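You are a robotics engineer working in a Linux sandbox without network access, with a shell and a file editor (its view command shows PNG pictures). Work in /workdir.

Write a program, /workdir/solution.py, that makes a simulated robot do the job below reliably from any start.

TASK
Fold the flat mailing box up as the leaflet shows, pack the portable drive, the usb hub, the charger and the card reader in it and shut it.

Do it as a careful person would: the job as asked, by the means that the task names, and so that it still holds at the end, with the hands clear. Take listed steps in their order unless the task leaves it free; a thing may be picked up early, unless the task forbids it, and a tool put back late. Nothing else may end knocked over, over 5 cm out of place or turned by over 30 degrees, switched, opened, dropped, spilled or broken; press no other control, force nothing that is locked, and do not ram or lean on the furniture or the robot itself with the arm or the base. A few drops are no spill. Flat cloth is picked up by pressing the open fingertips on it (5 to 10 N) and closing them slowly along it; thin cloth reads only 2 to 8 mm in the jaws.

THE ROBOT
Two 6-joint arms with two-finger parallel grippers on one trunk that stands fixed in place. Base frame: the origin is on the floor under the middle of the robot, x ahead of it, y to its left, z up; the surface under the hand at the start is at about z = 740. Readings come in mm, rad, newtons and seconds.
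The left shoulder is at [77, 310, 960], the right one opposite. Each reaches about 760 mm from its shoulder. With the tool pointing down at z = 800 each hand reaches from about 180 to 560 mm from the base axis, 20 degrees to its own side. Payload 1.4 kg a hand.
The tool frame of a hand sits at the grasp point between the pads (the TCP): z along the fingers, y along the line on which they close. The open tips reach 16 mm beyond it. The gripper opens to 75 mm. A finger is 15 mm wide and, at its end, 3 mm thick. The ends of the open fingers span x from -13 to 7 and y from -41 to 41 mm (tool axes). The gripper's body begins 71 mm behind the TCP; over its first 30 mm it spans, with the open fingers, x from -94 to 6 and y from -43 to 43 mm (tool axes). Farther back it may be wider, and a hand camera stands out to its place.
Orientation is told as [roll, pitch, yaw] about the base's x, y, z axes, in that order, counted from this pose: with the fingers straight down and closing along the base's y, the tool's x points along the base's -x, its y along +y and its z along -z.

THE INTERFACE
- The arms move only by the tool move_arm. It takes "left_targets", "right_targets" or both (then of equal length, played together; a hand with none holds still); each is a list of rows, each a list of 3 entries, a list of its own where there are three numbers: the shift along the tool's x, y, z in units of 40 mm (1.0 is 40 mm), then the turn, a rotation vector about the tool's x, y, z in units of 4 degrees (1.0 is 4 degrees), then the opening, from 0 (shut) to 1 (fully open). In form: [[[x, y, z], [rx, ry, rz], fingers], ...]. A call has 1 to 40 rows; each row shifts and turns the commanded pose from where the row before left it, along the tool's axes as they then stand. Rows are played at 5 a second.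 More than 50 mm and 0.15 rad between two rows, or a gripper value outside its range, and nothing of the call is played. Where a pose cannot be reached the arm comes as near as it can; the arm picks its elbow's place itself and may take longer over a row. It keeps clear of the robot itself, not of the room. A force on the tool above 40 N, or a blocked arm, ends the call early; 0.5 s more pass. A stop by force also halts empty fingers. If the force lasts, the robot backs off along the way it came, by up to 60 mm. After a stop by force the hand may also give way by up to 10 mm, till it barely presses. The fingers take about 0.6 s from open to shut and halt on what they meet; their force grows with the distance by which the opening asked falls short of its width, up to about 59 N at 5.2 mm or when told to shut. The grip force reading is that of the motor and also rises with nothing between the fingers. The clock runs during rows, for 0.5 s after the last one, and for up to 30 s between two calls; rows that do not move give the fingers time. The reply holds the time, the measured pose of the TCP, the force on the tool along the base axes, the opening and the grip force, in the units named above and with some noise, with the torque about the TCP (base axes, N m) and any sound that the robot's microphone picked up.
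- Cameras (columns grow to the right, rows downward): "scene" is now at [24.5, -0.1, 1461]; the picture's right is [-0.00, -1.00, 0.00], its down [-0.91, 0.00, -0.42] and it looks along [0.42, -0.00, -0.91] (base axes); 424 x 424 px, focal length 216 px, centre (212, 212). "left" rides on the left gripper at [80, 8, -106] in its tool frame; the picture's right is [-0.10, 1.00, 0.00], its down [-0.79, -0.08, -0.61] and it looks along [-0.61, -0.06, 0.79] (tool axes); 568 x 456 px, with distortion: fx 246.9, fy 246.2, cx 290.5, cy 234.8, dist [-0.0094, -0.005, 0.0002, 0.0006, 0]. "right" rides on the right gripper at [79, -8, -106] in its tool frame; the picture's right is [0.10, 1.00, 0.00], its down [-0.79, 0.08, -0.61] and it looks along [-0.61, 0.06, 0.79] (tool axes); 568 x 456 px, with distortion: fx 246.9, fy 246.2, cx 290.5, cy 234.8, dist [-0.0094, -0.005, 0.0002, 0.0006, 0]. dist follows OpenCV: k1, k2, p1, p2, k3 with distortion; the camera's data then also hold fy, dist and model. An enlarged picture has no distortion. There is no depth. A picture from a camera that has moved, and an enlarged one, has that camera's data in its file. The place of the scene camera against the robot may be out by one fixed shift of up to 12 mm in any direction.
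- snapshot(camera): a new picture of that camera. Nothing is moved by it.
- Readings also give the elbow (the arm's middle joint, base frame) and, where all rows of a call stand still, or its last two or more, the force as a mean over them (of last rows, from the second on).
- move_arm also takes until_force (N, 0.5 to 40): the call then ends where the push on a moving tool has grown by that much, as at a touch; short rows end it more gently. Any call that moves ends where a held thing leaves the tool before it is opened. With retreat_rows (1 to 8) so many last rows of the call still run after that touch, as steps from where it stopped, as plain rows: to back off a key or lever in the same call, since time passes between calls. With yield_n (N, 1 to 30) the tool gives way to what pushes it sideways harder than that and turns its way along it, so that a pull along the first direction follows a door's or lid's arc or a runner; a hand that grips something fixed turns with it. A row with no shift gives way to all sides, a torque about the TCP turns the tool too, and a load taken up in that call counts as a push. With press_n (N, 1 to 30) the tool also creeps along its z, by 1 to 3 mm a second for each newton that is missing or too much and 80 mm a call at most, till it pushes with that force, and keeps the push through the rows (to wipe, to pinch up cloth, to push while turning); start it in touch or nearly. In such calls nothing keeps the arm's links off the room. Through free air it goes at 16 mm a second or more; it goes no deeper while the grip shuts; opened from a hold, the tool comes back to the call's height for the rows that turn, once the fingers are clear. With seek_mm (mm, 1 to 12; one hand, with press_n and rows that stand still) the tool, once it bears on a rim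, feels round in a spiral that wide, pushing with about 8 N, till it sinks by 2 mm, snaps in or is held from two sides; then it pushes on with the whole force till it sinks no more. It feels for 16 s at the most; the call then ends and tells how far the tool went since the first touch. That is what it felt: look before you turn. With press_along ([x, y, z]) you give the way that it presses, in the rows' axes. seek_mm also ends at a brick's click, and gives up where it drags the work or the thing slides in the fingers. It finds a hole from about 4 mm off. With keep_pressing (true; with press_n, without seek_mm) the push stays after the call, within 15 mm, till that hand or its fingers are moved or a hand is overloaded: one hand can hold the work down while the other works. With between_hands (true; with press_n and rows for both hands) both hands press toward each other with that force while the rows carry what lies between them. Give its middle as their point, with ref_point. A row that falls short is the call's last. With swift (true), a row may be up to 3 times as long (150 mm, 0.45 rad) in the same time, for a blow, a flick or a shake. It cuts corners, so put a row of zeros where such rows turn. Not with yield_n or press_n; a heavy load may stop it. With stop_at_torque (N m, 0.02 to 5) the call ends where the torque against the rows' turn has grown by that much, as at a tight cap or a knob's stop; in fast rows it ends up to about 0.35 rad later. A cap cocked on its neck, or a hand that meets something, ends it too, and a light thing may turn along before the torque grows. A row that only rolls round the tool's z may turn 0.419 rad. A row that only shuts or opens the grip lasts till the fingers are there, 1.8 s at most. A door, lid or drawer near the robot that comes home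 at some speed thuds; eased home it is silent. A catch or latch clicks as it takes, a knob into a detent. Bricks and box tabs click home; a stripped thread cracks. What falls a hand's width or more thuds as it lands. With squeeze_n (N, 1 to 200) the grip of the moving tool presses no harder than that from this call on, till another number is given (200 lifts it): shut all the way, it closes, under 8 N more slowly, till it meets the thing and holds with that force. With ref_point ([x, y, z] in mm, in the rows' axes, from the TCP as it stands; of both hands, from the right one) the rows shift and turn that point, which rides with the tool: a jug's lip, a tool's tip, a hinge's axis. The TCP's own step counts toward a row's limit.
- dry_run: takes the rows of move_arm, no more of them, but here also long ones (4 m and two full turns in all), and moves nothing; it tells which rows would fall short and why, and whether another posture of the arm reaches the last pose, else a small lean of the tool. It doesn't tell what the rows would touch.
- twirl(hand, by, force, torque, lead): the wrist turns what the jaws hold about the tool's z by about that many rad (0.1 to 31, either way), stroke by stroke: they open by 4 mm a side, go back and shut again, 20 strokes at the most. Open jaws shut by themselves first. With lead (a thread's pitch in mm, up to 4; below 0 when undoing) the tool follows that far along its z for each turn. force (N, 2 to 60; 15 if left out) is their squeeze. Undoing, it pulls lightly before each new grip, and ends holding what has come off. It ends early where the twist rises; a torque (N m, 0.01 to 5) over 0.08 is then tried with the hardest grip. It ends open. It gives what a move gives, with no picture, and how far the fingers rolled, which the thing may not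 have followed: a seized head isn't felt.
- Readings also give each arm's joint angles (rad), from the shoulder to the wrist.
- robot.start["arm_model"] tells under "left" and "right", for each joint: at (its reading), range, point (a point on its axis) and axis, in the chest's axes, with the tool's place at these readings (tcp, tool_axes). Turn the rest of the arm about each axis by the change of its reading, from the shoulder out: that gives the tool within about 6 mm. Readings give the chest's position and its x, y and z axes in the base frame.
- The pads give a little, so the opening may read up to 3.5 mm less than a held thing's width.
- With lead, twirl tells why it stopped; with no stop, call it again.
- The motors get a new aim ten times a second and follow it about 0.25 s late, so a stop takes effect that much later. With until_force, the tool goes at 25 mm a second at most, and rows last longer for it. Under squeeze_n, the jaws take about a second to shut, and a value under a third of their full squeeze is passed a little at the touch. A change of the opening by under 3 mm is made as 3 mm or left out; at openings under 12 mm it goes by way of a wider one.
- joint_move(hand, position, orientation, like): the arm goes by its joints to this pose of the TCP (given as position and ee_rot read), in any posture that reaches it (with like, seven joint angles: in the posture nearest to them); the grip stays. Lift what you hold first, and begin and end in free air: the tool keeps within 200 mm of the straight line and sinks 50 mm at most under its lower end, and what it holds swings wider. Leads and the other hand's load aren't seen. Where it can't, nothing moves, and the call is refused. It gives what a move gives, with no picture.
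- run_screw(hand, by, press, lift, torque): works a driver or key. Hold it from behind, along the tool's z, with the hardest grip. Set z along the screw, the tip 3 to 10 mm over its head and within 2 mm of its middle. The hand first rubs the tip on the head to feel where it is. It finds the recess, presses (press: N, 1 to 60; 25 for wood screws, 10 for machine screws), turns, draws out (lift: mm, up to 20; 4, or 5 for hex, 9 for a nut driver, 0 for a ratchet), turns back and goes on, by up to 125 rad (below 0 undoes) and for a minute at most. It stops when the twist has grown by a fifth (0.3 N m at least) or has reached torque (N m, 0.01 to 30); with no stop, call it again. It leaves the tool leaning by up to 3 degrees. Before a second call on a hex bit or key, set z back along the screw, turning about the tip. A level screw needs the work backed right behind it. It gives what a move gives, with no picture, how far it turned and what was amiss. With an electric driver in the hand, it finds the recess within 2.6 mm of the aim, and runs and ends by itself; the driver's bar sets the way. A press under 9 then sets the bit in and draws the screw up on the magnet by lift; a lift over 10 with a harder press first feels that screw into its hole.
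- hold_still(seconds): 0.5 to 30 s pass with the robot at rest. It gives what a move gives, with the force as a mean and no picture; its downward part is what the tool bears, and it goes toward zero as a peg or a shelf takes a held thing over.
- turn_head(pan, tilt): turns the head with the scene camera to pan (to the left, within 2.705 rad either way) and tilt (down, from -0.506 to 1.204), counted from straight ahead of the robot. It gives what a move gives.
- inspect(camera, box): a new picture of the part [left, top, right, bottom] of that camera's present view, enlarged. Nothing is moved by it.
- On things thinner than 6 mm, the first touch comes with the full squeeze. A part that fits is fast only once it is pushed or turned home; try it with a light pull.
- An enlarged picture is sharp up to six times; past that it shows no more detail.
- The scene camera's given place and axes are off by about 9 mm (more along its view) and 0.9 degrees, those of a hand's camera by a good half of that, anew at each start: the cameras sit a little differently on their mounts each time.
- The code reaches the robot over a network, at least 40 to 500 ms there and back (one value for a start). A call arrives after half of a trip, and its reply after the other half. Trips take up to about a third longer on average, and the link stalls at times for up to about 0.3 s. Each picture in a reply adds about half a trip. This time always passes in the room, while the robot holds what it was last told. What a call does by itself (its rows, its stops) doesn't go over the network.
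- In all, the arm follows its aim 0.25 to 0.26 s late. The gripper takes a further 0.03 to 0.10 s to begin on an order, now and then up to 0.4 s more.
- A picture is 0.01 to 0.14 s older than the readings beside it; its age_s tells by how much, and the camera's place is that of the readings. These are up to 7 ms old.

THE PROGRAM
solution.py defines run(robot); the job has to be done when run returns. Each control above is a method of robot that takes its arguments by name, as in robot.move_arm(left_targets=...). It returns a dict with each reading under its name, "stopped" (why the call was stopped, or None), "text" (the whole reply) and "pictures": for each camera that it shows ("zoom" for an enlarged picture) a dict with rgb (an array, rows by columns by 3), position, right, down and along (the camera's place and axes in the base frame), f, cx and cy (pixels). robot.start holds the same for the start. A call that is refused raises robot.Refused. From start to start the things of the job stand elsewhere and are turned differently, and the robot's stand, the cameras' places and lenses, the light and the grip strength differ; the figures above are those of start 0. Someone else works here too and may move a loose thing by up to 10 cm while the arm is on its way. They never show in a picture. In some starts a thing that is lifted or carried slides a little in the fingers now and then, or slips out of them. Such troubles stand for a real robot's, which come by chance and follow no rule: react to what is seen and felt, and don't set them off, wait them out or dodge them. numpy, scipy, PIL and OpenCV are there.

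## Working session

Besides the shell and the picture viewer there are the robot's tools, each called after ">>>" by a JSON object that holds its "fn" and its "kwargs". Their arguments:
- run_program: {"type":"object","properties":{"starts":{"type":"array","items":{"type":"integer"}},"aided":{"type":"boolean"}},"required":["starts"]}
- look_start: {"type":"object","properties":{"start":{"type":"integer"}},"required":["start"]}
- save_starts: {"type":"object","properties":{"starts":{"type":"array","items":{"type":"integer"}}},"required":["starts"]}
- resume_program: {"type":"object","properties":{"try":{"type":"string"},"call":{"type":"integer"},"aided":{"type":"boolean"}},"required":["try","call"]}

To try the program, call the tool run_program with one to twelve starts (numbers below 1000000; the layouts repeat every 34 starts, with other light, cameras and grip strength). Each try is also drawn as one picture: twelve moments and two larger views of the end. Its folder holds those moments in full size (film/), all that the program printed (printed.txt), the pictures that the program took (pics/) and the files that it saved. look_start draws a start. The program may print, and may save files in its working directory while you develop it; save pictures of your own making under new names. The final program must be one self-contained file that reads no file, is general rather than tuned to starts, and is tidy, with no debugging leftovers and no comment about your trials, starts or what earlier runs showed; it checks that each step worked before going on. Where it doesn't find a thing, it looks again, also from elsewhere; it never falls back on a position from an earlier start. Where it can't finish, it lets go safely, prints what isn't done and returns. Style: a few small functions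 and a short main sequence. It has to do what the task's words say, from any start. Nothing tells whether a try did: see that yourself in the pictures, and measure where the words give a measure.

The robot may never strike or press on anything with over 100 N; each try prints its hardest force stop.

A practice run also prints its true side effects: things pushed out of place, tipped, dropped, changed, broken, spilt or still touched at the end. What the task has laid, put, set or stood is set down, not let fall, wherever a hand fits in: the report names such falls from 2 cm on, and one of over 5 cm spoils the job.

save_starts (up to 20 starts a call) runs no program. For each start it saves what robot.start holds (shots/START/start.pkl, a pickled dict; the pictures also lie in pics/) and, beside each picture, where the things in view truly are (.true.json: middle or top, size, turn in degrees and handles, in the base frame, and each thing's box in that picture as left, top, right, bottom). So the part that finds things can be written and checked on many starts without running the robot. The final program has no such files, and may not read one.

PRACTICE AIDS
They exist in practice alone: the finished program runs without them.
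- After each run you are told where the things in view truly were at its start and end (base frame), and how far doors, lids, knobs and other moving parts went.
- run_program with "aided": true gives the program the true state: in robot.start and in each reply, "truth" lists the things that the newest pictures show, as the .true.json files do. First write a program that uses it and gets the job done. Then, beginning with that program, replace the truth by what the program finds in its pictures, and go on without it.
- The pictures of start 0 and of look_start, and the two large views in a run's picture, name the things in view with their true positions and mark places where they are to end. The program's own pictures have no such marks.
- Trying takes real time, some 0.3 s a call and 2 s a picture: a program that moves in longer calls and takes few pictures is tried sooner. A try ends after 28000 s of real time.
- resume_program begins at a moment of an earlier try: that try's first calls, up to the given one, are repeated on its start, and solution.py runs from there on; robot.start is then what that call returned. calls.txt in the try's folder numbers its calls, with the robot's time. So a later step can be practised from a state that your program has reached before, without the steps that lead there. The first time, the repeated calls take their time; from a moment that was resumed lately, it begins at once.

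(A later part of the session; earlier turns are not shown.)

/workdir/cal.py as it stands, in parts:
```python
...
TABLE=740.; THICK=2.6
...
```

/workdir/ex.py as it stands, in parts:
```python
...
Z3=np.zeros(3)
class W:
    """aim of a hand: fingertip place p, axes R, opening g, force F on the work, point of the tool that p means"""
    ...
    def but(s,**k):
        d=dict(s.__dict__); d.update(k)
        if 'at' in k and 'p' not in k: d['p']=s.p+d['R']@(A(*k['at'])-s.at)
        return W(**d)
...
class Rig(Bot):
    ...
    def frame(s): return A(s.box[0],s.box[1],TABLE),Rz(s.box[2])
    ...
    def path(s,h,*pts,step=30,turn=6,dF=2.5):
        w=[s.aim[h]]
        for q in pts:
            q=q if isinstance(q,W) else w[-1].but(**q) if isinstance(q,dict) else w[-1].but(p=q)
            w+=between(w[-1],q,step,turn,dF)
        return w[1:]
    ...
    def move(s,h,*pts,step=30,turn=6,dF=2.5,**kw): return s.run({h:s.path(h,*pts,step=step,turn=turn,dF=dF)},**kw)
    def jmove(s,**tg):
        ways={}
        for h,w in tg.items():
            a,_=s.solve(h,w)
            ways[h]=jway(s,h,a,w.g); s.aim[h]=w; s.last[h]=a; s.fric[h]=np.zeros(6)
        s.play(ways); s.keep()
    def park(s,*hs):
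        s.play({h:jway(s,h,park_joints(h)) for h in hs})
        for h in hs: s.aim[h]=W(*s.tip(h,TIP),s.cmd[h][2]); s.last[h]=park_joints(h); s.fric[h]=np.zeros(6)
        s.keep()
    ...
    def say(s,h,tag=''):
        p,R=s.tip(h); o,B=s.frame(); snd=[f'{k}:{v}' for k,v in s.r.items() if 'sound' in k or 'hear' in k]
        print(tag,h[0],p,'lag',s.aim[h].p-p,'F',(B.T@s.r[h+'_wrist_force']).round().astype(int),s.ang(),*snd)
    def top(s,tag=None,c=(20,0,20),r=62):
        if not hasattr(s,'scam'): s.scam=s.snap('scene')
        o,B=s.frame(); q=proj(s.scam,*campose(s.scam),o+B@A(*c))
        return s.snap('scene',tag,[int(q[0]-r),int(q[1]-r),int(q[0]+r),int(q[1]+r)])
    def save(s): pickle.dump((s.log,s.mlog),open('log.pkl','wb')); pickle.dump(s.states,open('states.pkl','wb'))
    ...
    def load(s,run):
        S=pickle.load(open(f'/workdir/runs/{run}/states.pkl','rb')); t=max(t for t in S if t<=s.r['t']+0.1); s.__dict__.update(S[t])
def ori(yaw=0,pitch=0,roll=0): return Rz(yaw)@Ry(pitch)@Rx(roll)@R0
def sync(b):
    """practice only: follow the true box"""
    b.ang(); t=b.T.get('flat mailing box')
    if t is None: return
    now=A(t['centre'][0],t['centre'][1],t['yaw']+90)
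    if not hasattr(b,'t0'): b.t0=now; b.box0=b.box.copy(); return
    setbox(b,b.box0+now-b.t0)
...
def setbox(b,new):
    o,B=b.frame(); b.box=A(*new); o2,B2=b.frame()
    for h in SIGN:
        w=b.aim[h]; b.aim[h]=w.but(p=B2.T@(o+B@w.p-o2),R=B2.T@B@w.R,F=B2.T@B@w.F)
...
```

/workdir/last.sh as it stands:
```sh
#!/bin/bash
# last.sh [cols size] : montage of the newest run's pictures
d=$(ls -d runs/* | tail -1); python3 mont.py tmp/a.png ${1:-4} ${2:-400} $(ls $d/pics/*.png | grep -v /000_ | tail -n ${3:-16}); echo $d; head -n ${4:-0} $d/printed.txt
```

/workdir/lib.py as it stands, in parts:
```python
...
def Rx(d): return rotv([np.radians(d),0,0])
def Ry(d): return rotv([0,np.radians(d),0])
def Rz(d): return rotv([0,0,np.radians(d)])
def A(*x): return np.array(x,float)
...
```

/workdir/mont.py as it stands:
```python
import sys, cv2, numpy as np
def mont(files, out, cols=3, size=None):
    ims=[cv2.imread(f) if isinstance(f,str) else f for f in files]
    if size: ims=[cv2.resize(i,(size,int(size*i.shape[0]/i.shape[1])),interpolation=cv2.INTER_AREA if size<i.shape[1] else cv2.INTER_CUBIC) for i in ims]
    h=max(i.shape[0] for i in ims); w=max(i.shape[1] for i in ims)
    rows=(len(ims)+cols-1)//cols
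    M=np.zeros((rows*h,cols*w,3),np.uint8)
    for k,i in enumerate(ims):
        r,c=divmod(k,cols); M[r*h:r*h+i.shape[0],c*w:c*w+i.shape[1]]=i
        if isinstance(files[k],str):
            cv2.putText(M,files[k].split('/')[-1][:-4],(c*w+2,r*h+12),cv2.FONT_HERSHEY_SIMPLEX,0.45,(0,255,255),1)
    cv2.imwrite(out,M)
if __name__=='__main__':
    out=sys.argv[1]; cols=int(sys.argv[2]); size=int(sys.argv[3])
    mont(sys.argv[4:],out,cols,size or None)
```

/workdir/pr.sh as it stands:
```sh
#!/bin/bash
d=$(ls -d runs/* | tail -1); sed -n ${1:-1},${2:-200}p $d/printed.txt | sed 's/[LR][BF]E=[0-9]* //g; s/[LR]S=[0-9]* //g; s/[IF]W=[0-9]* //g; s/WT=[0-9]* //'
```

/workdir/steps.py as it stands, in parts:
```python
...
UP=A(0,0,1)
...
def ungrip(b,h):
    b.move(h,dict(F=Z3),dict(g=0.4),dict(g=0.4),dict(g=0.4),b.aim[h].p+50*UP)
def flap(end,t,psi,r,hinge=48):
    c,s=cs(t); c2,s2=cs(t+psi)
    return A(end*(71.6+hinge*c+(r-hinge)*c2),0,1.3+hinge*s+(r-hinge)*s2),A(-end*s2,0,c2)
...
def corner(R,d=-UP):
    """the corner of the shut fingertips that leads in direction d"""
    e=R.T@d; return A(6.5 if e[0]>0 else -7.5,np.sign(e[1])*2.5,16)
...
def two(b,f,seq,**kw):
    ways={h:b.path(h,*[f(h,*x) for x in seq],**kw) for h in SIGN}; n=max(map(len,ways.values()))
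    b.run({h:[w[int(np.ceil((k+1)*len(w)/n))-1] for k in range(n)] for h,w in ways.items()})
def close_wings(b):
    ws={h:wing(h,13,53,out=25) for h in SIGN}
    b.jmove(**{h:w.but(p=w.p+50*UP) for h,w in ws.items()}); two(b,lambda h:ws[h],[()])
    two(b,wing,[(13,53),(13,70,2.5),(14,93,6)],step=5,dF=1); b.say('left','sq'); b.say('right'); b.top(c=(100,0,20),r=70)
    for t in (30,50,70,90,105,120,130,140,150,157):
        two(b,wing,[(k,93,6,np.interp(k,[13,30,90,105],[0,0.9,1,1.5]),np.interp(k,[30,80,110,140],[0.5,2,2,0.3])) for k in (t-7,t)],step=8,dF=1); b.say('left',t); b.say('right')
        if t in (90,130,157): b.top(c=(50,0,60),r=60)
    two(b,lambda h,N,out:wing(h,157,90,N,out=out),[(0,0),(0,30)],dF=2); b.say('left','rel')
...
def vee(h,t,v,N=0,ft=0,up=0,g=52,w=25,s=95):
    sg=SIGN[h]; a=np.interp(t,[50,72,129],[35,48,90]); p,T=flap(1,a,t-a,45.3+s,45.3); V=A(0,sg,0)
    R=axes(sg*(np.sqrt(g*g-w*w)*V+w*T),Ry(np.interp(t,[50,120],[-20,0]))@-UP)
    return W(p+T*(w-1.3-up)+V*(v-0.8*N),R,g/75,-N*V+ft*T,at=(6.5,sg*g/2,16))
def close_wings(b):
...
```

View /workdir/tmp/a.png

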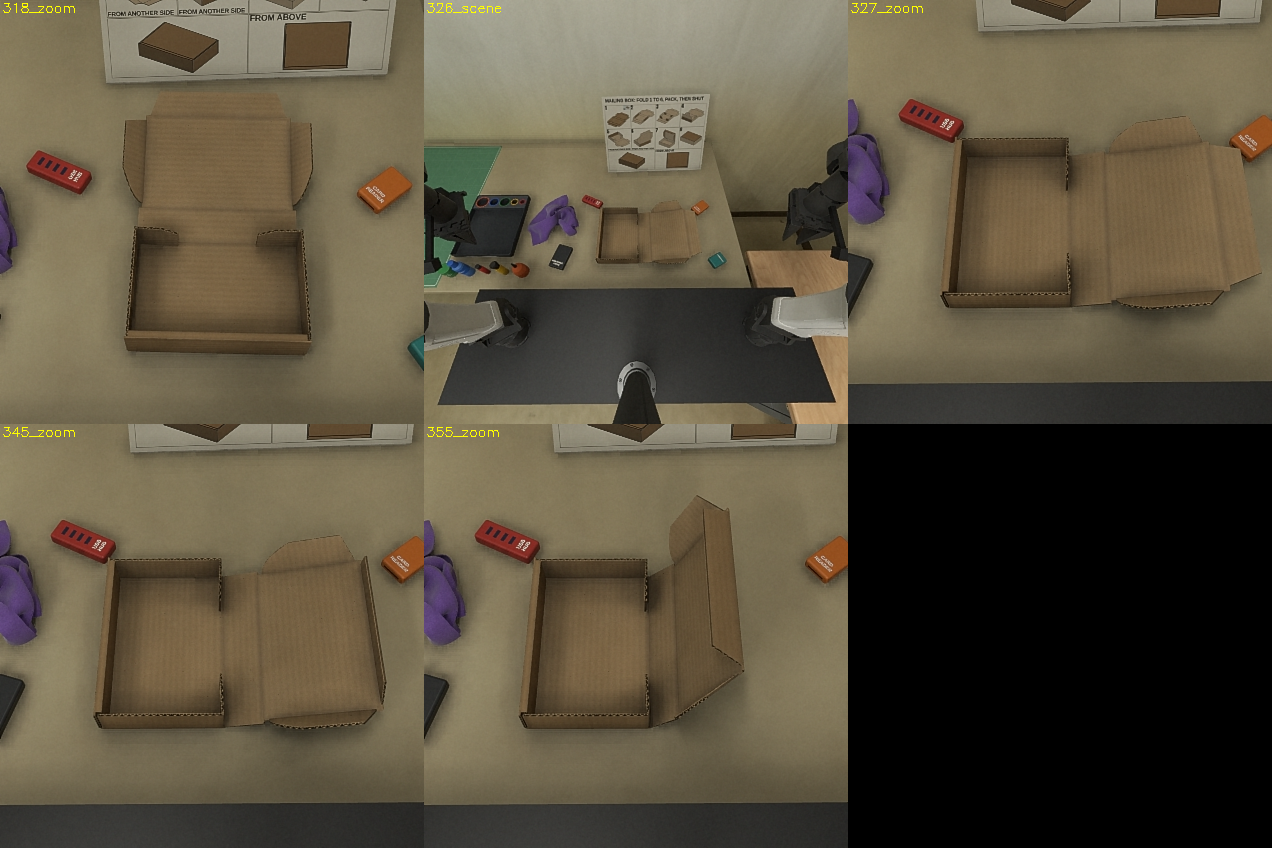

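```bash
cd /workdir; grep -n inspect runs/057_start0/calls.txt | tail -2; sed -i "s/t\['yaw'\]+90)$/(t['yaw']+270)%360-180)/" ex.py; grep -n "now=A" ex.py; cat >> steps.py <<'E'
def turn_left(b,to):
    h='left'; w=W((-20,101.6,24),Rx(-8)@ori(0,0),0.45); b.jmove(left=w.but(p=w.p+60*UP)); b.move(h,w); b.move(h,dict(g=0)); b.say(h,f"grip {b.r[h+'_opening']}")
    w=b.aim[h]; o,B=b.frame(); way=[]
    for k in np.linspace(0,1,21)[1:]:
        x=b.box+(A(*to)-b.box)*k; Q=B.T@Rz(x[2]); way.append(w.but(p=B.T@(A(x[0],x[1],TABLE)-o)+Q@w.p,R=Q@w.R))
    b.run({h:way}); setbox(b,to); b.say(h,'turned'); ungrip(b,h); b.say(h,'free')
E
cat > solution.py <<'E'
import sys; sys.path.insert(0,'/workdir')
from steps import *
def run(robot):
    b=Rig(robot,'/workdir/cal0.pkl')
    try: go(b)
    finally: b.save()
def look(b): b.park('left','right'); b.top(c=(60,0,20),r=70); sync(b)
def go(b):
    if b.r['t']>0: b.load('057_start0')
    b.box=A(396,58,-90); look(b)
    turn_left(b,(350,0,0)); look(b)
    close_wings(b)
    b.park('left','right'); b.top(c=(0,0,40),r=50); b.say('right')
    b.r=b.robot.hold_still(seconds=10); b.top(c=(0,0,40),r=50); b.say('right')
E
python3 fake.py
```

```text
288:288 569.9 s inspect
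298:298 596.3 s inspect
87:    now=A(t['centre'][0],t['centre'][1],(t['yaw']+270)%360-180)Traceback (most recent call last):
  File "/workdir/fake.py", line 21, in <module>
    f=Fake(); runpy.run_path('solution.py')['run'](f); print('ok',f.t)
              ~~~~~~~~~~~~~~~~~~~~~~~~~~~~~~~~~~~~^^^
  File "solution.py", line 5, in run
    try: go(b)
         ~~^^^
  File "solution.py", line 11, in go
    turn_left(b,(350,0,0)); look(b)
    ~~~~~~~~~^^^^^^^^^^^^^
  File "/workdir/steps.py", line 301, in turn_left
    h='left'; w=W((-20,101.6,24),Rx(-8)@ori(0,0),0.45); b.jmove(left=w.but(p=w.p+60*UP)); b.move(h,w); b.move(h,dict(g=0)); b.say(h,f"grip {b.r[h+'_opening']}")
                                                        ~~~~~~~^^^^^^^^^^^^^^^^^^^^^^^^^
  File "/workdir/ex.py", line 58, in jmove
    a,_=s.solve(h,w)
        ~~~~~~~^^^^^
  File "/workdir/ex.py", line 32, in solve
    if min(m,(a+d-LO).min(),(HI-a-d).min())<0.02: raise RuntimeError(f'{h} cannot reach {w.p} {np.degrees(a)} {np.degrees(d)}')
                                                  ^^^^^^^^^^^^^^^^^^^^^^^^^^^^^^^^^^^^^^^^^^^^^^^^^^^^^^^^^^^^^^^^^^^^^^^^^^^^^
RuntimeError: left cannot reach [-20.  101.6  84. ] [-29.8  78.2  13.2 103.6  -3.7 -64.9] [0. 0. 0. 0. 0. 0.]
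```

```bash
cd /workdir; sed -i "s/w=W((-20,101.6,24),Rx(-8)@ori(0,0),0.45); b.jmove(left=w.but(p=w.p+60\*UP))/w=W((-20,101.6,28),ori(0,-20),0.45); b.jmove(left=w.but(p=w.p+50*UP,R=Rx(10)@w.R))/" steps.py; python3 fake.py
```

```text
ok 52.599999999999994
```

>>> {"fn": "resume_program", "kwargs": {"try": "057_start0", "call": 298, "aided": true}}

```text
start 0: the program crashed; ended at 620 s after 12 calls; force stops 0; side effects: parcel roll is still touched; picture: runs/058_start0/film.png
truly, at the start (base frame, mm): flat mailing box middle [350.0, -32.0, 741.0], turned -90.0 degrees; portable drive middle [295.0, 263.0, 748.0], turned -107.0 degrees; flat mailing box inside top [352.0, -32.0, 743.0], turned -90.0 degrees; usb hub middle [529.0, 177.0, 749.0], turned -27.0 degrees; charger middle [278.0, -281.0, 750.0], turned 28.0 degrees; card reader middle [498.0, -258.0, 748.0], turned -143.0 degrees; key brush middle [245.0, 445.0, 781.0], turned -90.0 degrees; lens pen middle [245.0, 505.0, 773.0], turned -90.0 degrees; flat mailing box right side middle [350.0, -156.0, 741.0], turned to 0.0 degrees (shut 90.0, open 0.0); flat mailing box right front ear middle [253.0, -156.0, 741.0], turned to -0.0 degrees (shut 90.0, open 0.0); air bulb middle [245.0, 385.0, 784.0], turned -90.0 degrees; flat mailing box front wall middle [256.0, -32.0, 741.0], turned to -0.0 degrees (shut 90.0, open 0.0); flat mailing box wall top middle [230.0, -32.0, 741.0], turned to -0.0 degrees (shut 90.0, open 0.0); flat mailing box inner wall middle [205.0, -32.0, 741.0], turned to 0.0 degrees (shut 90.0, open 0.0); flat mailing box right back ear middle [444.0, -156.0, 741.0], turned to 0.0 degrees (shut 90.0, open 0.0); flat mailing box back wall middle [445.0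, -32.0, 741.0], turned to -0.0 degrees (shut 90.0, open 0.0)
truly, at the end (base frame, mm): flat mailing box middle [338.0, 3.0, 741.0], turned -90.0 degrees; portable drive middle [295.0, 263.0, 748.0], turned -107.0 degrees; flat mailing box inside top [339.0, 3.0, 743.0], turned -90.0 degrees; usb hub middle [529.0, 177.0, 749.0], turned -27.0 degrees; charger middle [278.0, -281.0, 750.0], turned 28.0 degrees; card reader middle [498.0, -258.0, 748.0], turned -143.0 degrees; flat mailing box wall top middle [269.0, 3.0, 787.0], turned to 90.1 degrees (shut 90.0, open 0.0); flat mailing box front wall middle [266.0, 3.0, 764.0], turned to 89.4 degrees (shut 90.0, open 0.0); flat mailing box right lid wing middle [463.0, -106.0, 839.0], turned to 51.3 degrees (shut 90.0, open 0.0); flat mailing box left side middle [338.0, 103.0, 764.0], turned to 91.7 degrees (shut 90.0, open 0.0); flat mailing box right side middle [337.0, -99.0, 764.0], turned to 89.3 degrees (shut 90.0, open 0.0); flat mailing box left back ear middle [405.0, 78.0, 763.0], turned to 91.8 degrees (shut 90.0, open 0.0); flat mailing box lid flap middle [492.0, 2.0, 900.0], turned to 80.3 degrees (shut 90.0, open 0.0); flat mailing box right back ear middle [404.0, -74.0, 764.0], turned to 91.8 degrees (shut 90.0, open 0.0); flat mailing box back wall middle [426.0, 2.0, 757.0], turned to 42.2 degrees (shut 90.0, open 0.0); flat mailing box lid middle [474.0, 2.0, 830.0], turned to 19.2 degrees (shut 90.0, open 0.0)
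truly, parts that move: flat mailing box right side turns from 90 (shut) to 0 (open) degrees: 0 at the start, 0 to 89.4 on the way, 89.3 at the end; flat mailing box right front ear turns from 90 (shut) to 0 (open) degrees: -0 at the start, -0 to 90 on the way, 89.6 at the end; flat mailing box front wall turns from 90 (shut) to 0 (open) degrees: -0 at the start, -0 to 90.6 on the way, 89.4 at the end; flat mailing box wall top turns from 90 (shut) to 0 (open) degrees: -0 at the start, -0 to 91.9 on the way, 90.1 at the end; flat mailing box inner wall turns from 90 (shut) to 0 (open) degrees: 0 at the start, 0 to 89 on the way, 89 at the end; flat mailing box right back ear turns from 90 (shut) to 0 (open) degrees: 0 at the start, 0 to 91.9 on the way, 91.8 at the end; flat mailing box back wall turns from 90 (shut) to 0 (open) degrees: -0 at the start, -0 to 90.6 on the way, 42.2 at the end; flat mailing box left side turns from 90 (shut) to 0 (open) degrees: 91.6 at the start, 91.5 to 91.7 on the way, 91.7 at the end
grip 2.1 l [-19.7 104.2  33.2] lag [-0.3 -2.6 -5.2] F [1 1 0] BW=45 FW=89 IW=89 LBE=92 LLW=47 LS=92 L=20 RBE=92 RFE=90 WT=90 | 374,59,742 y270 t0
turned l [-12.3 102.6  35.2] lag [-7.7 -1.  -7.2] F [2 0 4] BW=45 FW=89 IW=89 LBE=92 LLW=47 LS=92 L=20 RBE=92 RFE=90 WT=90 | 338,2,747 y-1 t3
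free l [-17.6 103.4  81.9] lag [-2.4 -1.8 -3.9] F [ 0  1 -2] BW=42 FW=89 IW=89 LBE=92 LLW=47 LS=92 L=19 RBE=92 RFE=90 WT=90 | 337,3,741 y0 t0
hold l [-69.8   5.7  47.6] lag [ 1.8 -5.7 -0.6] F [-1  3 15] FW=89 IW=89 LBE=92 LS=92 LF=80 RBE=92 RFE=90 RLW=51 RS=89 WT=90 | 338,3,741 y0 t0
Traceback (most recent call last):
  File "solution.py", line 5, in run
    try: go(b)
         ~~^^^
  File "solution.py", line 12, in go
    close_wings(b)
    ~~~~~~~~~~~^^^
  File "/workdir/steps.py", line 290, in close_wings
    b.move(h,w.p+A(0,-50,0),w); b.say(h,"behind"); b.top(c=(50,0,60),r=70)
    ~~~~~~^^^^^^^^^^^^^^^^^^^^
  File "/workdir/ex.py", line 54, in move
    def move(s,h,*pts,step=30,turn=6,dF=2.5,**kw): return s.run({h:s.path(h,*pts,step=step,turn=turn,dF=dF)},**kw)
                                                          ~~~~~^^^^^^^^^^^^^^^^^^^^^^^^^^^^^^^^^^^^^^^^^^^^^^^^^^^
  File "/workdir/ex.py", line 45, in run
    a,d=s.solve(h,w)
        ~~~~~~~^^^^^
  File "/workdir/ex.py", line 32, in solve
    if min(m,(a+d-LO).min(),(HI-a-d).min())<0.02: raise RuntimeError(f'{h} cannot reach {w.p} {np.degrees(a)} {np.degrees(d)}')
                                                  ^^^^^^^^^^^^^^^^^^^^^^^^^^^^^^^^^^^^^^^^^^^^^^^^^^^^^^^^^^^^^^^^^^^^^^^^^^^^^
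RuntimeError: right cannot reach [ 148.  -128.   117.5] [ 29.8  68.1  25.2  88.4 -26.3 -51. ] [0. 0. 0. 0. 0. 0.]
```

```bash
cd /workdir; ./last.sh 3 424 6; ./pr.sh 1 10
```

```text
runs/058_start0
grip 2.1 l [-19.7 104.2  33.2] lag [-0.3 -2.6 -5.2] F [1 1 0] BW=45 LLW=47 L=20 | 374,59,742 y270 t0
turned l [-12.3 102.6  35.2] lag [-7.7 -1.  -7.2] F [2 0 4] BW=45 LLW=47 L=20 | 338,2,747 y-1 t3
free l [-17.6 103.4  81.9] lag [-2.4 -1.8 -3.9] F [ 0  1 -2] BW=42 LLW=47 L=19 | 337,3,741 y0 t0
hold l [-69.8   5.7  47.6] lag [ 1.8 -5.7 -0.6] F [-1  3 15] LF=80 RLW=51 | 338,3,741 y0 t0
Traceback (most recent call last):
  File "solution.py", line 5, in run
```

View /workdir/tmp/a.png

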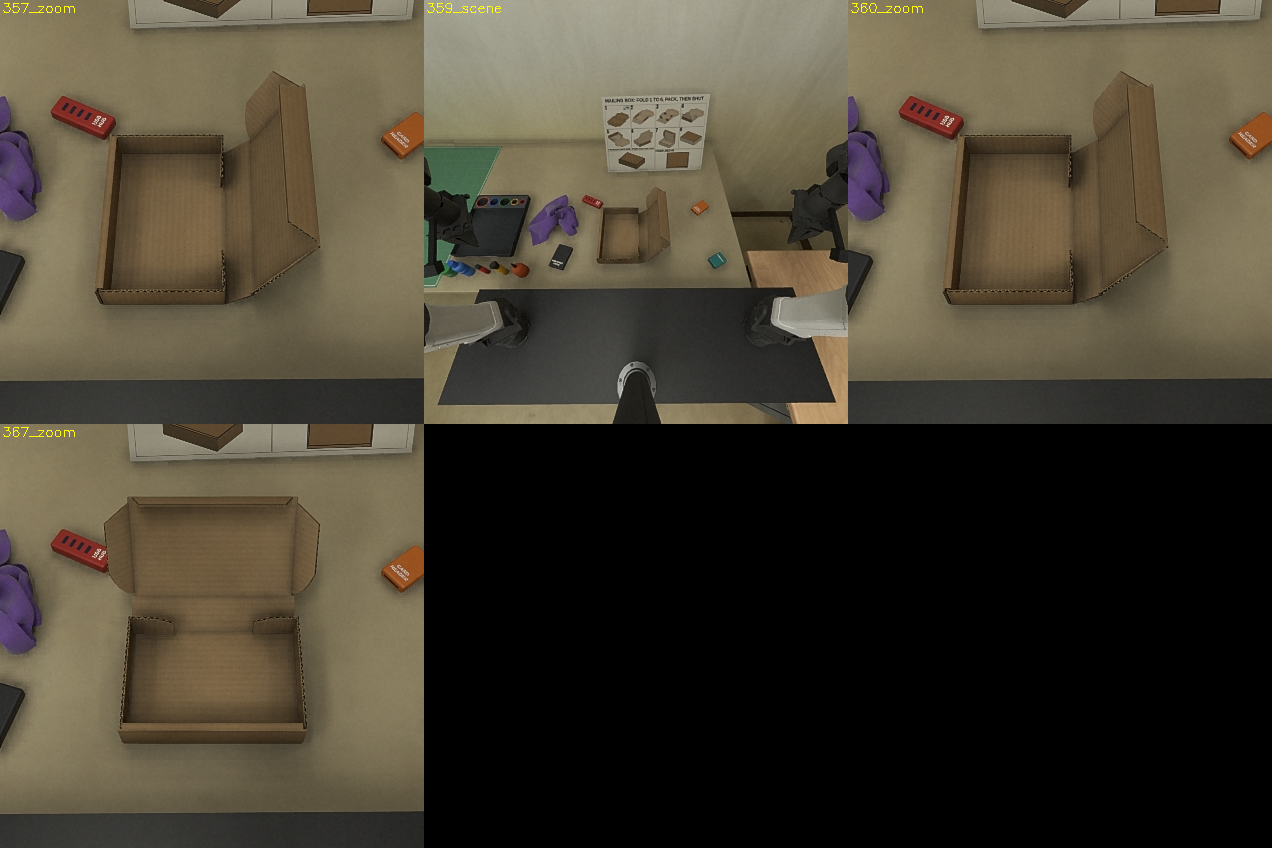

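```bash
cd /workdir; grep -n inspect runs/058_start0/calls.txt | tail -1; cat >> steps.py <<'E'
def hook(t,f,v=-80,back=0,s=100):
    a=np.interp(t,[0,20,61,129],[0,14,42,90]); p,T=flap(1,a,t-a,45.3+s,45.3)
    return W(p+A(0,v,0)-(1.3+back)*T,Rx(np.interp(t,[30,90,125],[55,45,30]))@ori(0,-5),0,f*T,at=(6.5,0,16))
def close_wings(b,t0=45):
    h,o='right','left'
    H=W((-68,0,75),Rx(-25)@ori(0,-3),0); w=hook(t0,0,-150)
    b.jmove(left=H,right=w.but(p=w.p+A(0,-20,30))); b.move(o,H.p-20*UP,dict(p=H.p-28*UP,F=-10*UP),step=10,dF=4); b.say(o,'hold')
    b.move(h,w,hook(t0,0)); b.say(h,'behind'); b.top(c=(50,0,60),r=70)
    for t in (80,100,115,128):
        b.move(h,*[hook(k,np.interp(k,[60,128],[0,2.1]),np.interp(k,[90,120],[-80,-60]),np.interp(k,[60,95],[8,0])) for k in (t-14,t-7,t)],step=12); b.say(h,t)
    b.move(o,dict(F=Z3),H.p+A(-5,30,0),A(-60,150,110),vee(o,128,135,up=20),vee(o,128,128),dF=5); b.say(o,'there')
    b.run({o:b.path(o,vee(o,128,128,0,1),vee(o,128,128,0,2.1)),h:b.path(h,hook(128,1,-60),hook(128,0,-60,20))})
    b.move(h,vee(h,128,128,up=22),vee(h,128,128)); b.say(h,'there'); b.top(c=(30,0,80),r=60)
    two(b,vee,[(130,120,0,1.1),(130,108,2.5,1.1),(130,97,5.5,1.1)],step=5,dF=1); b.say('left','sq'); b.say('right'); b.top(c=(30,0,80),r=60)
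    for t in (138,146,153,158):
        two(b,vee,[(t,97,5.5,2)],step=6,dF=1); b.say('left',t); b.say('right')
    b.top(c=(30,0,60),r=60)
    two(b,vee,[(158,104,0,1.5),(158,115,0,1)],dF=2); b.say('left','rel')
    two(b,vee,[(158,115,0,0,10),(158,125,0,0,45)],dF=2,step=10); b.say('left','rel')
E
cat > solution.py <<'E'
import sys; sys.path.insert(0,'/workdir')
from steps import *
def run(robot):
    b=Rig(robot,'/workdir/cal0.pkl')
    try: go(b)
    finally: b.save()
def look(b): b.park('left','right'); b.top(c=(60,0,20),r=70); sync(b)
def go(b):
    if b.r['t']>0: b.load('058_start0')
    b.box=A(359,3,0); look(b)
    close_wings(b)
    b.park('left','right'); b.top(c=(0,0,40),r=50); b.say('right')
    b.r=b.robot.hold_still(seconds=10); b.top(c=(0,0,40),r=50); b.say('right')
E
python3 fake.py
```

```text
308:308 614.7 s inspect
ok 39.599999999999994
```

>>> {"fn": "resume_program", "kwargs": {"try": "058_start0", "call": 308, "aided": true}}

```text
start 0: the program ran to its end; ended at 664 s after 28 calls; force stops 0; side effects: none; picture: runs/059_start0/film.png
truly, at the start (base frame, mm): flat mailing box middle [350.0, -32.0, 741.0], turned -90.0 degrees; portable drive middle [295.0, 263.0, 748.0], turned -107.0 degrees; flat mailing box inside top [352.0, -32.0, 743.0], turned -90.0 degrees; usb hub middle [529.0, 177.0, 749.0], turned -27.0 degrees; charger middle [278.0, -281.0, 750.0], turned 28.0 degrees; card reader middle [498.0, -258.0, 748.0], turned -143.0 degrees; key brush middle [245.0, 445.0, 781.0], turned -90.0 degrees; lens pen middle [245.0, 505.0, 773.0], turned -90.0 degrees; flat mailing box right side middle [350.0, -156.0, 741.0], turned to 0.0 degrees (shut 90.0, open 0.0); flat mailing box right front ear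 middle [253.0, -156.0, 741.0], turned to -0.0 degrees (shut 90.0, open 0.0); air bulb middle [245.0, 385.0, 784.0], turned -90.0 degrees; flat mailing box front wall middle [256.0, -32.0, 741.0], turned to -0.0 degrees (shut 90.0, open 0.0); flat mailing box wall top middle [230.0, -32.0, 741.0], turned to -0.0 degrees (shut 90.0, open 0.0); flat mailing box inner wall middle [205.0, -32.0, 741.0], turned to 0.0 degrees (shut 90.0, open 0.0); flat mailing box right back ear middle [444.0, -156.0, 741.0], turned to 0.0 degrees (shut 90.0, open 0.0); flat mailing box back wall middle [445.0, -32.0, 741.0], turned to -0.0 degrees (shut 90.0, open 0.0)
truly, at the end (base frame, mm): flat mailing box middle [219.0, 79.0, 741.0], turned -135.0 degrees; portable drive middle [295.0, 263.0, 748.0], turned -107.0 degrees; flat mailing box inside top [220.0, 78.0, 743.0], turned -135.0 degrees; usb hub middle [529.0, 177.0, 749.0], turned -27.0 degrees; charger middle [278.0, -281.0, 750.0], turned 28.0 degrees; card reader middle [498.0, -258.0, 748.0], turned -143.0 degrees; key brush middle [245.0, 445.0, 781.0], turned -90.0 degrees; air bulb middle [245.0, 385.0, 784.0], turned -90.0 degrees; lens pen middle [245.0, 505.0, 773.0], turned -90.0 degrees; purple cloth middle [446.0, 296.0, 760.0], its own corners [[392.0, 222.0, 742.0], [460.0, 269.0, 741.0], [571.0, 291.0, 741.0], [341.0, 377.0, 741.0]], 31% lying open; kit tray middle [426.0, 540.0, 753.0], turned -90.0 degrees; flat mailing box left side middle [291.0, 150.0, 764.0], turned to 91.6 degrees (shut 90.0, open 0.0); flat mailing box right lid wing middle [226.0, -82.0, 842.0], turned to 51.3 degrees (shut 90.0, open 0.0); flat mailing box wall top middle [171.0, 128.0, 787.0], turned to 90.1 degrees (shut 90.0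, open 0.0); flat mailing box front wall middle [168.0, 131.0, 764.0], turned to 89.4 degrees (shut 90.0, open 0.0); flat mailing box inner wall middle [173.0, 126.0, 764.0], turned to 89.0 degrees (shut 90.0, open 0.0)
truly, parts that move: flat mailing box right side turns from 90 (shut) to 0 (open) degrees: 0 at the start, 0 to 89.3 on the way, 89.3 at the end; flat mailing box right front ear turns from 90 (shut) to 0 (open) degrees: -0 at the start, -0 to -0 on the way, -0 at the end; flat mailing box front wall turns from 90 (shut) to 0 (open) degrees: -0 at the start, -0 to 89.4 on the way, 89.4 at the end; flat mailing box wall top turns from 90 (shut) to 0 (open) degrees: -0 at the start, -0 to 90.1 on the way, 90.1 at the end; flat mailing box inner wall turns from 90 (shut) to 0 (open) degrees: 0 at the start, 0 to 89 on the way, 89 at the end; flat mailing box right back ear turns from 90 (shut) to 0 (open) degrees: 0 at the start, 0 to 91.8 on the way, 91.4 at the end; flat mailing box back wall turns from 90 (shut) to 0 (open) degrees: -0 at the start, -0 to 82.2 on the way, 44.7 at the end; flat mailing box lid flap turns from 90 (shut) to 0 (open) degrees: 80.3 at the start, 66.8 to 80.3 on the way, 68.6 at the end
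 y0 t0
115 r [ 46.2 -63.4 139. ] lag [-7.9  0.1 -1.9] F [4 0 1] BW=81 FW=89 LLW=47 LS=92 L=28 LF=72 RBE=92 RLW=51 RS=89 WT=90 | 337,2,742 y0 t1
128 r [ 43.9 -60.8 136.3] lag [-32.3   0.8 -10.1] F [ 7 -2  4] BW=82 FW=89 LLW=47 LS=92 L=28 LF=71 RBE=92 RLW=51 RS=89 WT=90 | 337,2,742 y0 t0
there l [ -6.6 127.3 105.6] lag [1.6 0.7 1.3] F [ 1  0 -1] BW=53 LBE=92 LLW=47 LS=92 L=22 LF=69 RBE=92 RLW=51 RS=89 WT=90 | 243,31,741 y-29 t0
there r [  -4.2 -128.8  108. ] lag [-0.8  0.8 -1.2] F [2 1 0] BW=47 FW=89 LBE=92 LLW=47 LS=92 L=21 LF=69 RBE=92 RLW=51 WT=90 | 241,38,741 y-28 t0
sq l [ -9.1  70.2 109.8] lag [ 1.4 22.4 -5.6] F [0 0 0] BW=48 FW=89 LBE=92 LLW=47 LS=92 L=20 LF=67 RBE=92 RLW=51 WT=90 | 229,65,741 y-39 t0
 r [ -5.6 -69.  111.3] lag [ -2.  -23.6  -7.2] F [-1  0  0] BW=48 FW=89 LBE=92 LLW=47 LS=92 L=20 LF=67 RBE=92 RLW=51 WT=90 | 229,65,741 y-39 t0
138 l [-21.1  70.2  97.6] lag [ 6.3 22.4 -5. ] F [ 1 -1  0] BW=50 FW=89 LBE=92 LLW=47 LS=92 L=21 LF=67 RBE=91 RLW=51 WT=90 | 224,68,741 y-41 t0
 r [-19.4 -71.1  99.7] lag [  4.5 -21.5  -7.2] F [ 1  0 -1] BW=50 FW=89 LBE=92 LLW=47 LS=92 L=21 LF=67 RBE=91 RLW=51 WT=90 | 224,68,741 y-41 t0
146 l [-24.8  69.7  87.1] lag [ 4.4 22.9 -7. ] F [ 1 -1  1] BW=49 FW=89 LBE=92 LLW=47 LS=92 L=21 LF=69 RBE=91 RLW=51 WT=90 | 221,70,741 y-42 t0
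 r [-22.6 -71.2  88.6] lag [  2.2 -21.4  -8.5] F [0 0 0] BW=49 FW=89 LBE=92 LLW=47 LS=92 L=21 LF=69 RBE=91 RLW=51 WT=90 | 221,70,741 y-42 t0
153 l [-25.9  71.3  74.8] lag [ 2.1 21.3 -6.2] F [0 0 0] BW=48 FW=89 LBE=92 LLW=46 LS=92 L=22 LF=69 RBE=91 RLW=51 WT=90 | 220,72,741 y-43 t0
 r [-26.  -73.1  74.7] lag [  2.2 -19.5  -6.1] F [-1  0  2] BW=48 FW=89 LBE=92 LLW=46 LS=92 L=22 LF=69 RBE=91 RLW=51 WT=90 | 220,72,741 y-43 t0
158 l [-23.6  69.2  69.1] lag [-1.7 23.4 -8.9] F [-1  0  1] BW=46 FW=89 LBE=92 LLW=44 LS=92 L=22 LF=69 RBE=91 RLW=51 WT=90 | 219,79,741 y-45 t0
 r [-25.8 -73.2  66.5] lag [  0.4 -19.4  -6.3] F [2 1 1] BW=46 FW=89 LBE=92 LLW=44 LS=92 L=22 LF=69 RBE=91 RLW=51 WT=90 | 219,79,741 y-45 t0
rel l [-30.6 117.3  57.1] lag [ 5.3 -2.3  3.1] F [0 0 0] BW=45 IW=89 LBE=92 LLW=43 LS=92 L=20 LF=69 RBE=91 RLW=51 WT=90 | 219,79,741 y-45 t0
rel l [ -9.1 124.6 101.8] lag [0.6 0.4 0.1] F [0 0 0] BW=45 IW=89 LBE=92 LLW=43 LS=92 L=20 LF=69 RBE=91 RLW=51 WT=90 | 219,79,741 y-45 t0
 r [ -85.2 -389.6  228.3] lag [0. 0. 0.] F [ 0  1 -1] FW=89 IW=89 LS=92 RLW=51 WT=90 | 219,79,741 y-45 t0
 r [ -84.9 -390.   228.8] lag [-0.3  0.4 -0.5] F [ 1 -1  0] FW=89 IW=89 LS=92 RLW=51 WT=90 | 219,79,741 y-45 t0
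```

```bash
cd /workdir; ./last.sh 3 424 6; ./pr.sh 1 4
```

```text
runs/059_start0
hold l [-68.7   6.   47.4] lag [ 0.7 -6.  -0.4] F [ 0  5 17] BW=42 L=19 LF=80 RLW=51 | 337,3,741 y0 t0
behind r [180.1 -78.2  93.9] lag [ 1.9 -1.8  0.6] F [1 0 0] BW=42 L=19 LF=80 RLW=51 | 337,3,741 y0 t0
80 r [118.1 -79.5 135.7] lag [ 1.2 -0.5  0.5] F [2 0 0] BW=59 L=22 LF=80 RLW=51 | 337,2,742 y0 t0
100 r [ 65.8 -73.  141.2] lag [ 5.6 -0.4  1.3] F [4 1 0] BW=75 L=27 LF=80 RLW=51 | 337,2,742 y0 t0
```

View /workdir/tmp/a.png

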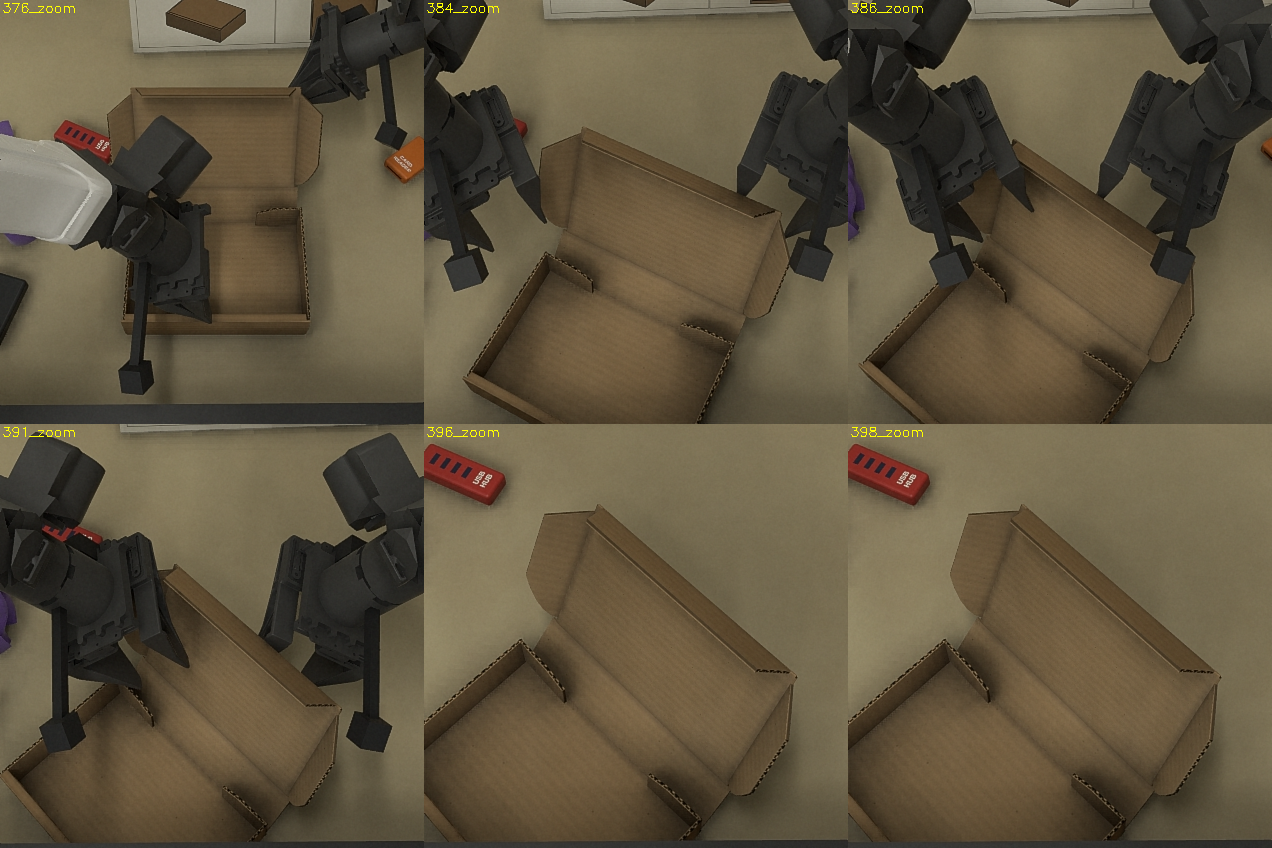

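```bash
cd /workdir; python3 - <<'E'
s=open('steps.py').read()
i=s.rindex("def close_wings")
t=s[i:].replace("H=W((-68,0,75),Rx(-25)@ori(0,-3),0)","hR=Ry(-35)@ori(-90,3); H=W((-68,0,75),hR,0,at=corner(hR))")
t=t.replace("b.move(o,dict(F=Z3),H.p+A(-5,30,0),A(-60,150,110),vee(o,128,135,up=20),vee(o,128,128),dF=5)","b.move(o,dict(F=Z3),H.p+A(-5,0,0),A(-70,120,85),vee(o,128,150,up=20).but(p=A(-20,190,130)),vee(o,128,135,up=20),vee(o,128,128),dF=5)")
open('steps.py','w').write(s[:i]+t)
E
python3 fake.py
```

```text
ok 44.800000000000004
```

>>> {"fn": "resume_program", "kwargs": {"try": "058_start0", "call": 308, "aided": true}}

```text
start 0: the program crashed; ended at 634 s after 12 calls; force stops 0; side effects: parcel roll is still touched; parcel lid is still touched; picture: runs/060_start0/film.png
truly, at the start (base frame, mm): flat mailing box middle [350.0, -32.0, 741.0], turned -90.0 degrees; portable drive middle [295.0, 263.0, 748.0], turned -107.0 degrees; flat mailing box inside top [352.0, -32.0, 743.0], turned -90.0 degrees; usb hub middle [529.0, 177.0, 749.0], turned -27.0 degrees; charger middle [278.0, -281.0, 750.0], turned 28.0 degrees; card reader middle [498.0, -258.0, 748.0], turned -143.0 degrees; key brush middle [245.0, 445.0, 781.0], turned -90.0 degrees; lens pen middle [245.0, 505.0, 773.0], turned -90.0 degrees; flat mailing box right side middle [350.0, -156.0, 741.0], turned to 0.0 degrees (shut 90.0, open 0.0); flat mailing box right front ear middle [253.0, -156.0, 741.0], turned to -0.0 degrees (shut 90.0, open 0.0); air bulb middle [245.0, 385.0, 784.0], turned -90.0 degrees; flat mailing box front wall middle [256.0, -32.0, 741.0], turned to -0.0 degrees (shut 90.0, open 0.0); flat mailing box wall top middle [230.0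, -32.0, 741.0], turned to -0.0 degrees (shut 90.0, open 0.0); flat mailing box inner wall middle [205.0, -32.0, 741.0], turned to 0.0 degrees (shut 90.0, open 0.0); flat mailing box right back ear middle [444.0, -156.0, 741.0], turned to 0.0 degrees (shut 90.0, open 0.0); flat mailing box back wall middle [445.0, -32.0, 741.0], turned to -0.0 degrees (shut 90.0, open 0.0)
truly, at the end (base frame, mm): flat mailing box middle [338.0, 3.0, 741.0], turned -90.0 degrees; portable drive middle [295.0, 263.0, 748.0], turned -107.0 degrees; flat mailing box inside top [339.0, 3.0, 743.0], turned -90.0 degrees; usb hub middle [529.0, 177.0, 749.0], turned -27.0 degrees; charger middle [278.0, -281.0, 750.0], turned 28.0 degrees; card reader middle [498.0, -258.0, 748.0], turned -143.0 degrees; flat mailing box wall top middle [269.0, 3.0, 787.0], turned to 90.1 degrees (shut 90.0, open 0.0); flat mailing box front wall middle [266.0, 3.0, 764.0], turned to 89.4 degrees (shut 90.0, open 0.0); flat mailing box inner wall middle [273.0, 3.0, 764.0], turned to 89.0 degrees (shut 90.0, open 0.0); flat mailing box right lid wing middle [351.0, -105.0, 829.0], turned to 51.3 degrees (shut 90.0, open 0.0); flat mailing box lid flap middle [304.0, 3.0, 875.0], turned to 80.3 degrees (shut 90.0, open 0.0); flat mailing box lid middle [364.0, 2.0, 836.0], turned to 41.6 degrees (shut 90.0, open 0.0); flat mailing box right front ear middle [269.0, -70.0, 764.0], turned to 89.6 degrees (shut 90.0, open 0.0); flat mailing box right side middle [337.0, -99.0, 764.0], turned to 89.3 degrees (shut 90.0, open 0.0); flat mailing box left side middle [338.0, 103.0, 764.0], turned to 91.7 degrees (shut 90.0, open 0.0); flat mailing box right back ear middle [404.0, -74.0, 764.0], turned to 91.8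 degrees (shut 90.0, open 0.0)
truly, parts that move: flat mailing box right side turns from 90 (shut) to 0 (open) degrees: 0 at the start, 0 to 89.3 on the way, 89.3 at the end; flat mailing box right front ear turns from 90 (shut) to 0 (open) degrees: -0 at the start, -0 to 89.6 on the way, 89.6 at the end; flat mailing box front wall turns from 90 (shut) to 0 (open) degrees: -0 at the start, -0 to 89.4 on the way, 89.4 at the end; flat mailing box wall top turns from 90 (shut) to 0 (open) degrees: -0 at the start, -0 to 90.1 on the way, 90.1 at the end; flat mailing box inner wall turns from 90 (shut) to 0 (open) degrees: 0 at the start, 0 to 89 on the way, 89 at the end; flat mailing box right back ear turns from 90 (shut) to 0 (open) degrees: 0 at the start, 0 to 91.8 on the way, 91.8 at the end; flat mailing box back wall turns from 90 (shut) to 0 (open) degrees: -0 at the start, -0 to 86.8 on the way, 86.8 at the end; flat mailing box left side turns from 90 (shut) to 0 (open) degrees: 91.7 at the start, 91.7 to 91.7 on the way, 91.7 at the end
hold l [-72.6   3.7  45. ] lag [ 4.6 -3.7  2. ] F [-1  0 12] BW=42 FW=89 LBE=92 LS=92 LF=80 RBE=92 RFE=90 RLW=51 RS=89 WT=90 | 337,3,741 y0 t0
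behind r [180. -78.  94.] lag [ 2.1 -2.   0.4] F [ 2  0 -1] BW=42 FW=89 LS=92 L=19 LF=80 RBE=92 RFE=90 RLW=51 RS=89 WT=90 | 338,3,741 y0 t0
80 r [117.8 -79.6 136. ] lag [ 1.5 -0.4  0.3] F [ 3  0 -1] BW=59 FW=89 LS=92 L=23 LF=80 RBE=92 RFE=90 RLW=51 RS=89 WT=90 | 338,3,741 y0 t0
100 r [ 66.3 -73.3 141.3] lag [ 5.1 -0.   1.1] F [2 1 0] BW=75 FW=89 LS=92 L=27 LF=80 RBE=92 RFE=90 RLW=51 RS=89 WT=90 | 338,3,742 y0 t0
115 r [ 32.1 -63.4 134.9] lag [6.2 0.  2.2] F [2 0 0] BW=87 FW=89 LS=92 L=30 LF=80 RBE=92 RFE=90 RLW=51 RS=89 WT=90 | 338,3,742 y0 t0
128 r [  4.7 -60.1 123.6] lag [7.  0.1 2.6] F [3 1 0] FW=89 LLW=47 LS=92 L=42 LF=80 RBE=92 RFE=90 RLW=51 RS=89 WT=90 | 338,3,742 y0 t0
TEXT ['left hand out of reach, approached as far as the arm can: row 2 (row 2: the arm would meet the other arm; short by 8.0 mm and 0.017 rad)']
Traceback (most recent call last):
  File "solution.py", line 5, in run
    try: go(b)
         ~~^^^
  File "solution.py", line 11, in go
    close_wings(b)
    ~~~~~~~~~~~^^^
  File "/workdir/steps.py", line 316, in close_wings
    b.move(o,dict(F=Z3),H.p+A(-5,0,0),A(-70,120,85),vee(o,128,150,up=20).but(p=A(-20,190,130)),vee(o,128,135,up=20),vee(o,128,128),dF=5); b.say(o,'there')
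    ~~~~~~^^^^^^^^^^^^^^^^^^^^^^^^^^^^^^^^^^^^^^^^^^^^^^^^^^^^^^^^^^^^^^^^^^^^^^^^^^^^^^^^^^^^^^^^^^^^^^^^^^^^^^^^^^^^^^^^^^^^^^^^^^^^^^
  File "/workdir/ex.py", line 54, in move
    def move(s,h,*pts,step=30,turn=6,dF=2.5,**kw): return s.run({h:s.path(h,*pts,step=step,turn=turn,dF=dF)},**kw)
                                                          ~~~~~^^^^^^^^^^^^^^^^^^^^^^^^^^^^^^^^^^^^^^^^^^^^^^^^^^^
  File "/workdir/ex.py", line 49, in run
    r=s.play(out,**kw)
  File "/workdir/lib.py", line 31, in play
    if 'out of reach' in s.r['text']: raise RuntimeError('short')
                                      ^^^^^^^^^^^^^^^^^^^^^^^^^^^
RuntimeError: short
```

```bash
cd /workdir; ./last.sh 3 424 6; ./pr.sh 1 6
```

```text
runs/060_start0
hold l [-72.6   3.7  45. ] lag [ 4.6 -3.7  2. ] F [-1  0 12] BW=42 LF=80 RLW=51 | 337,3,741 y0 t0
behind r [180. -78.  94.] lag [ 2.1 -2.   0.4] F [ 2  0 -1] BW=42 L=19 LF=80 RLW=51 | 338,3,741 y0 t0
80 r [117.8 -79.6 136. ] lag [ 1.5 -0.4  0.3] F [ 3  0 -1] BW=59 L=23 LF=80 RLW=51 | 338,3,741 y0 t0
100 r [ 66.3 -73.3 141.3] lag [ 5.1 -0.   1.1] F [2 1 0] BW=75 L=27 LF=80 RLW=51 | 338,3,742 y0 t0
115 r [ 32.1 -63.4 134.9] lag [6.2 0.  2.2] F [2 0 0] BW=87 L=30 LF=80 RLW=51 | 338,3,742 y0 t0
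128 r [  4.7 -60.1 123.6] lag [7.  0.1 2.6] F [3 1 0] LLW=47 L=42 LF=80 RLW=51 | 338,3,742 y0 t0
```

View /workdir/tmp/a.png

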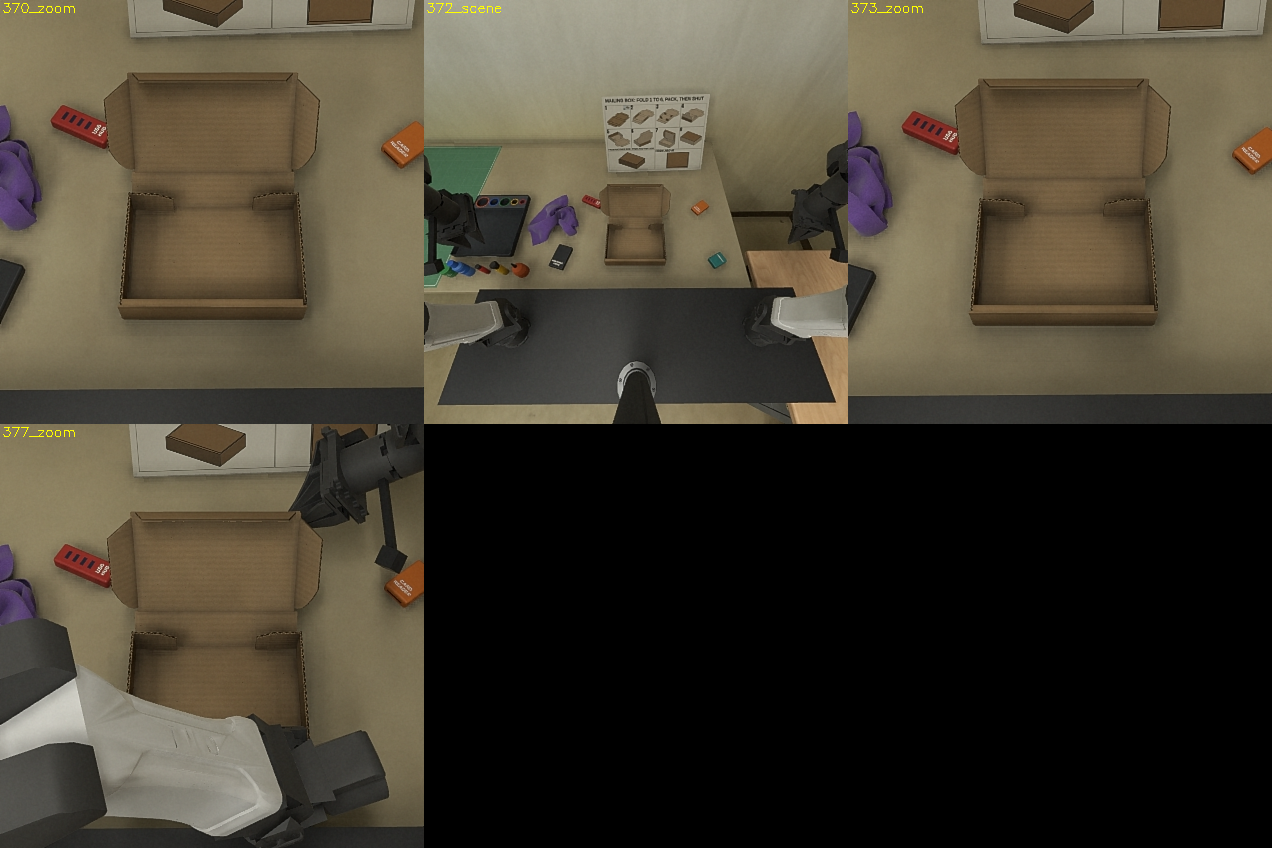

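```bash
cd /workdir; python3 - <<'E'
s=open('steps.py').read()
i=s.rindex("def close_wings")
t=s[i:].replace("hR=Ry(-35)@ori(-90,3); H=W((-68,0,75)","hR=Ry(-35)@ori(-90,-22); H=W((-68,25,75)").replace("H.p+A(-5,0,0),A(-70,120,85)","H.p+A(-3,10,-12),A(-70,120,80)")
open('steps.py','w').write(s[:i]+t)
E
python3 fake.py
```

```text
ok 44.2
```

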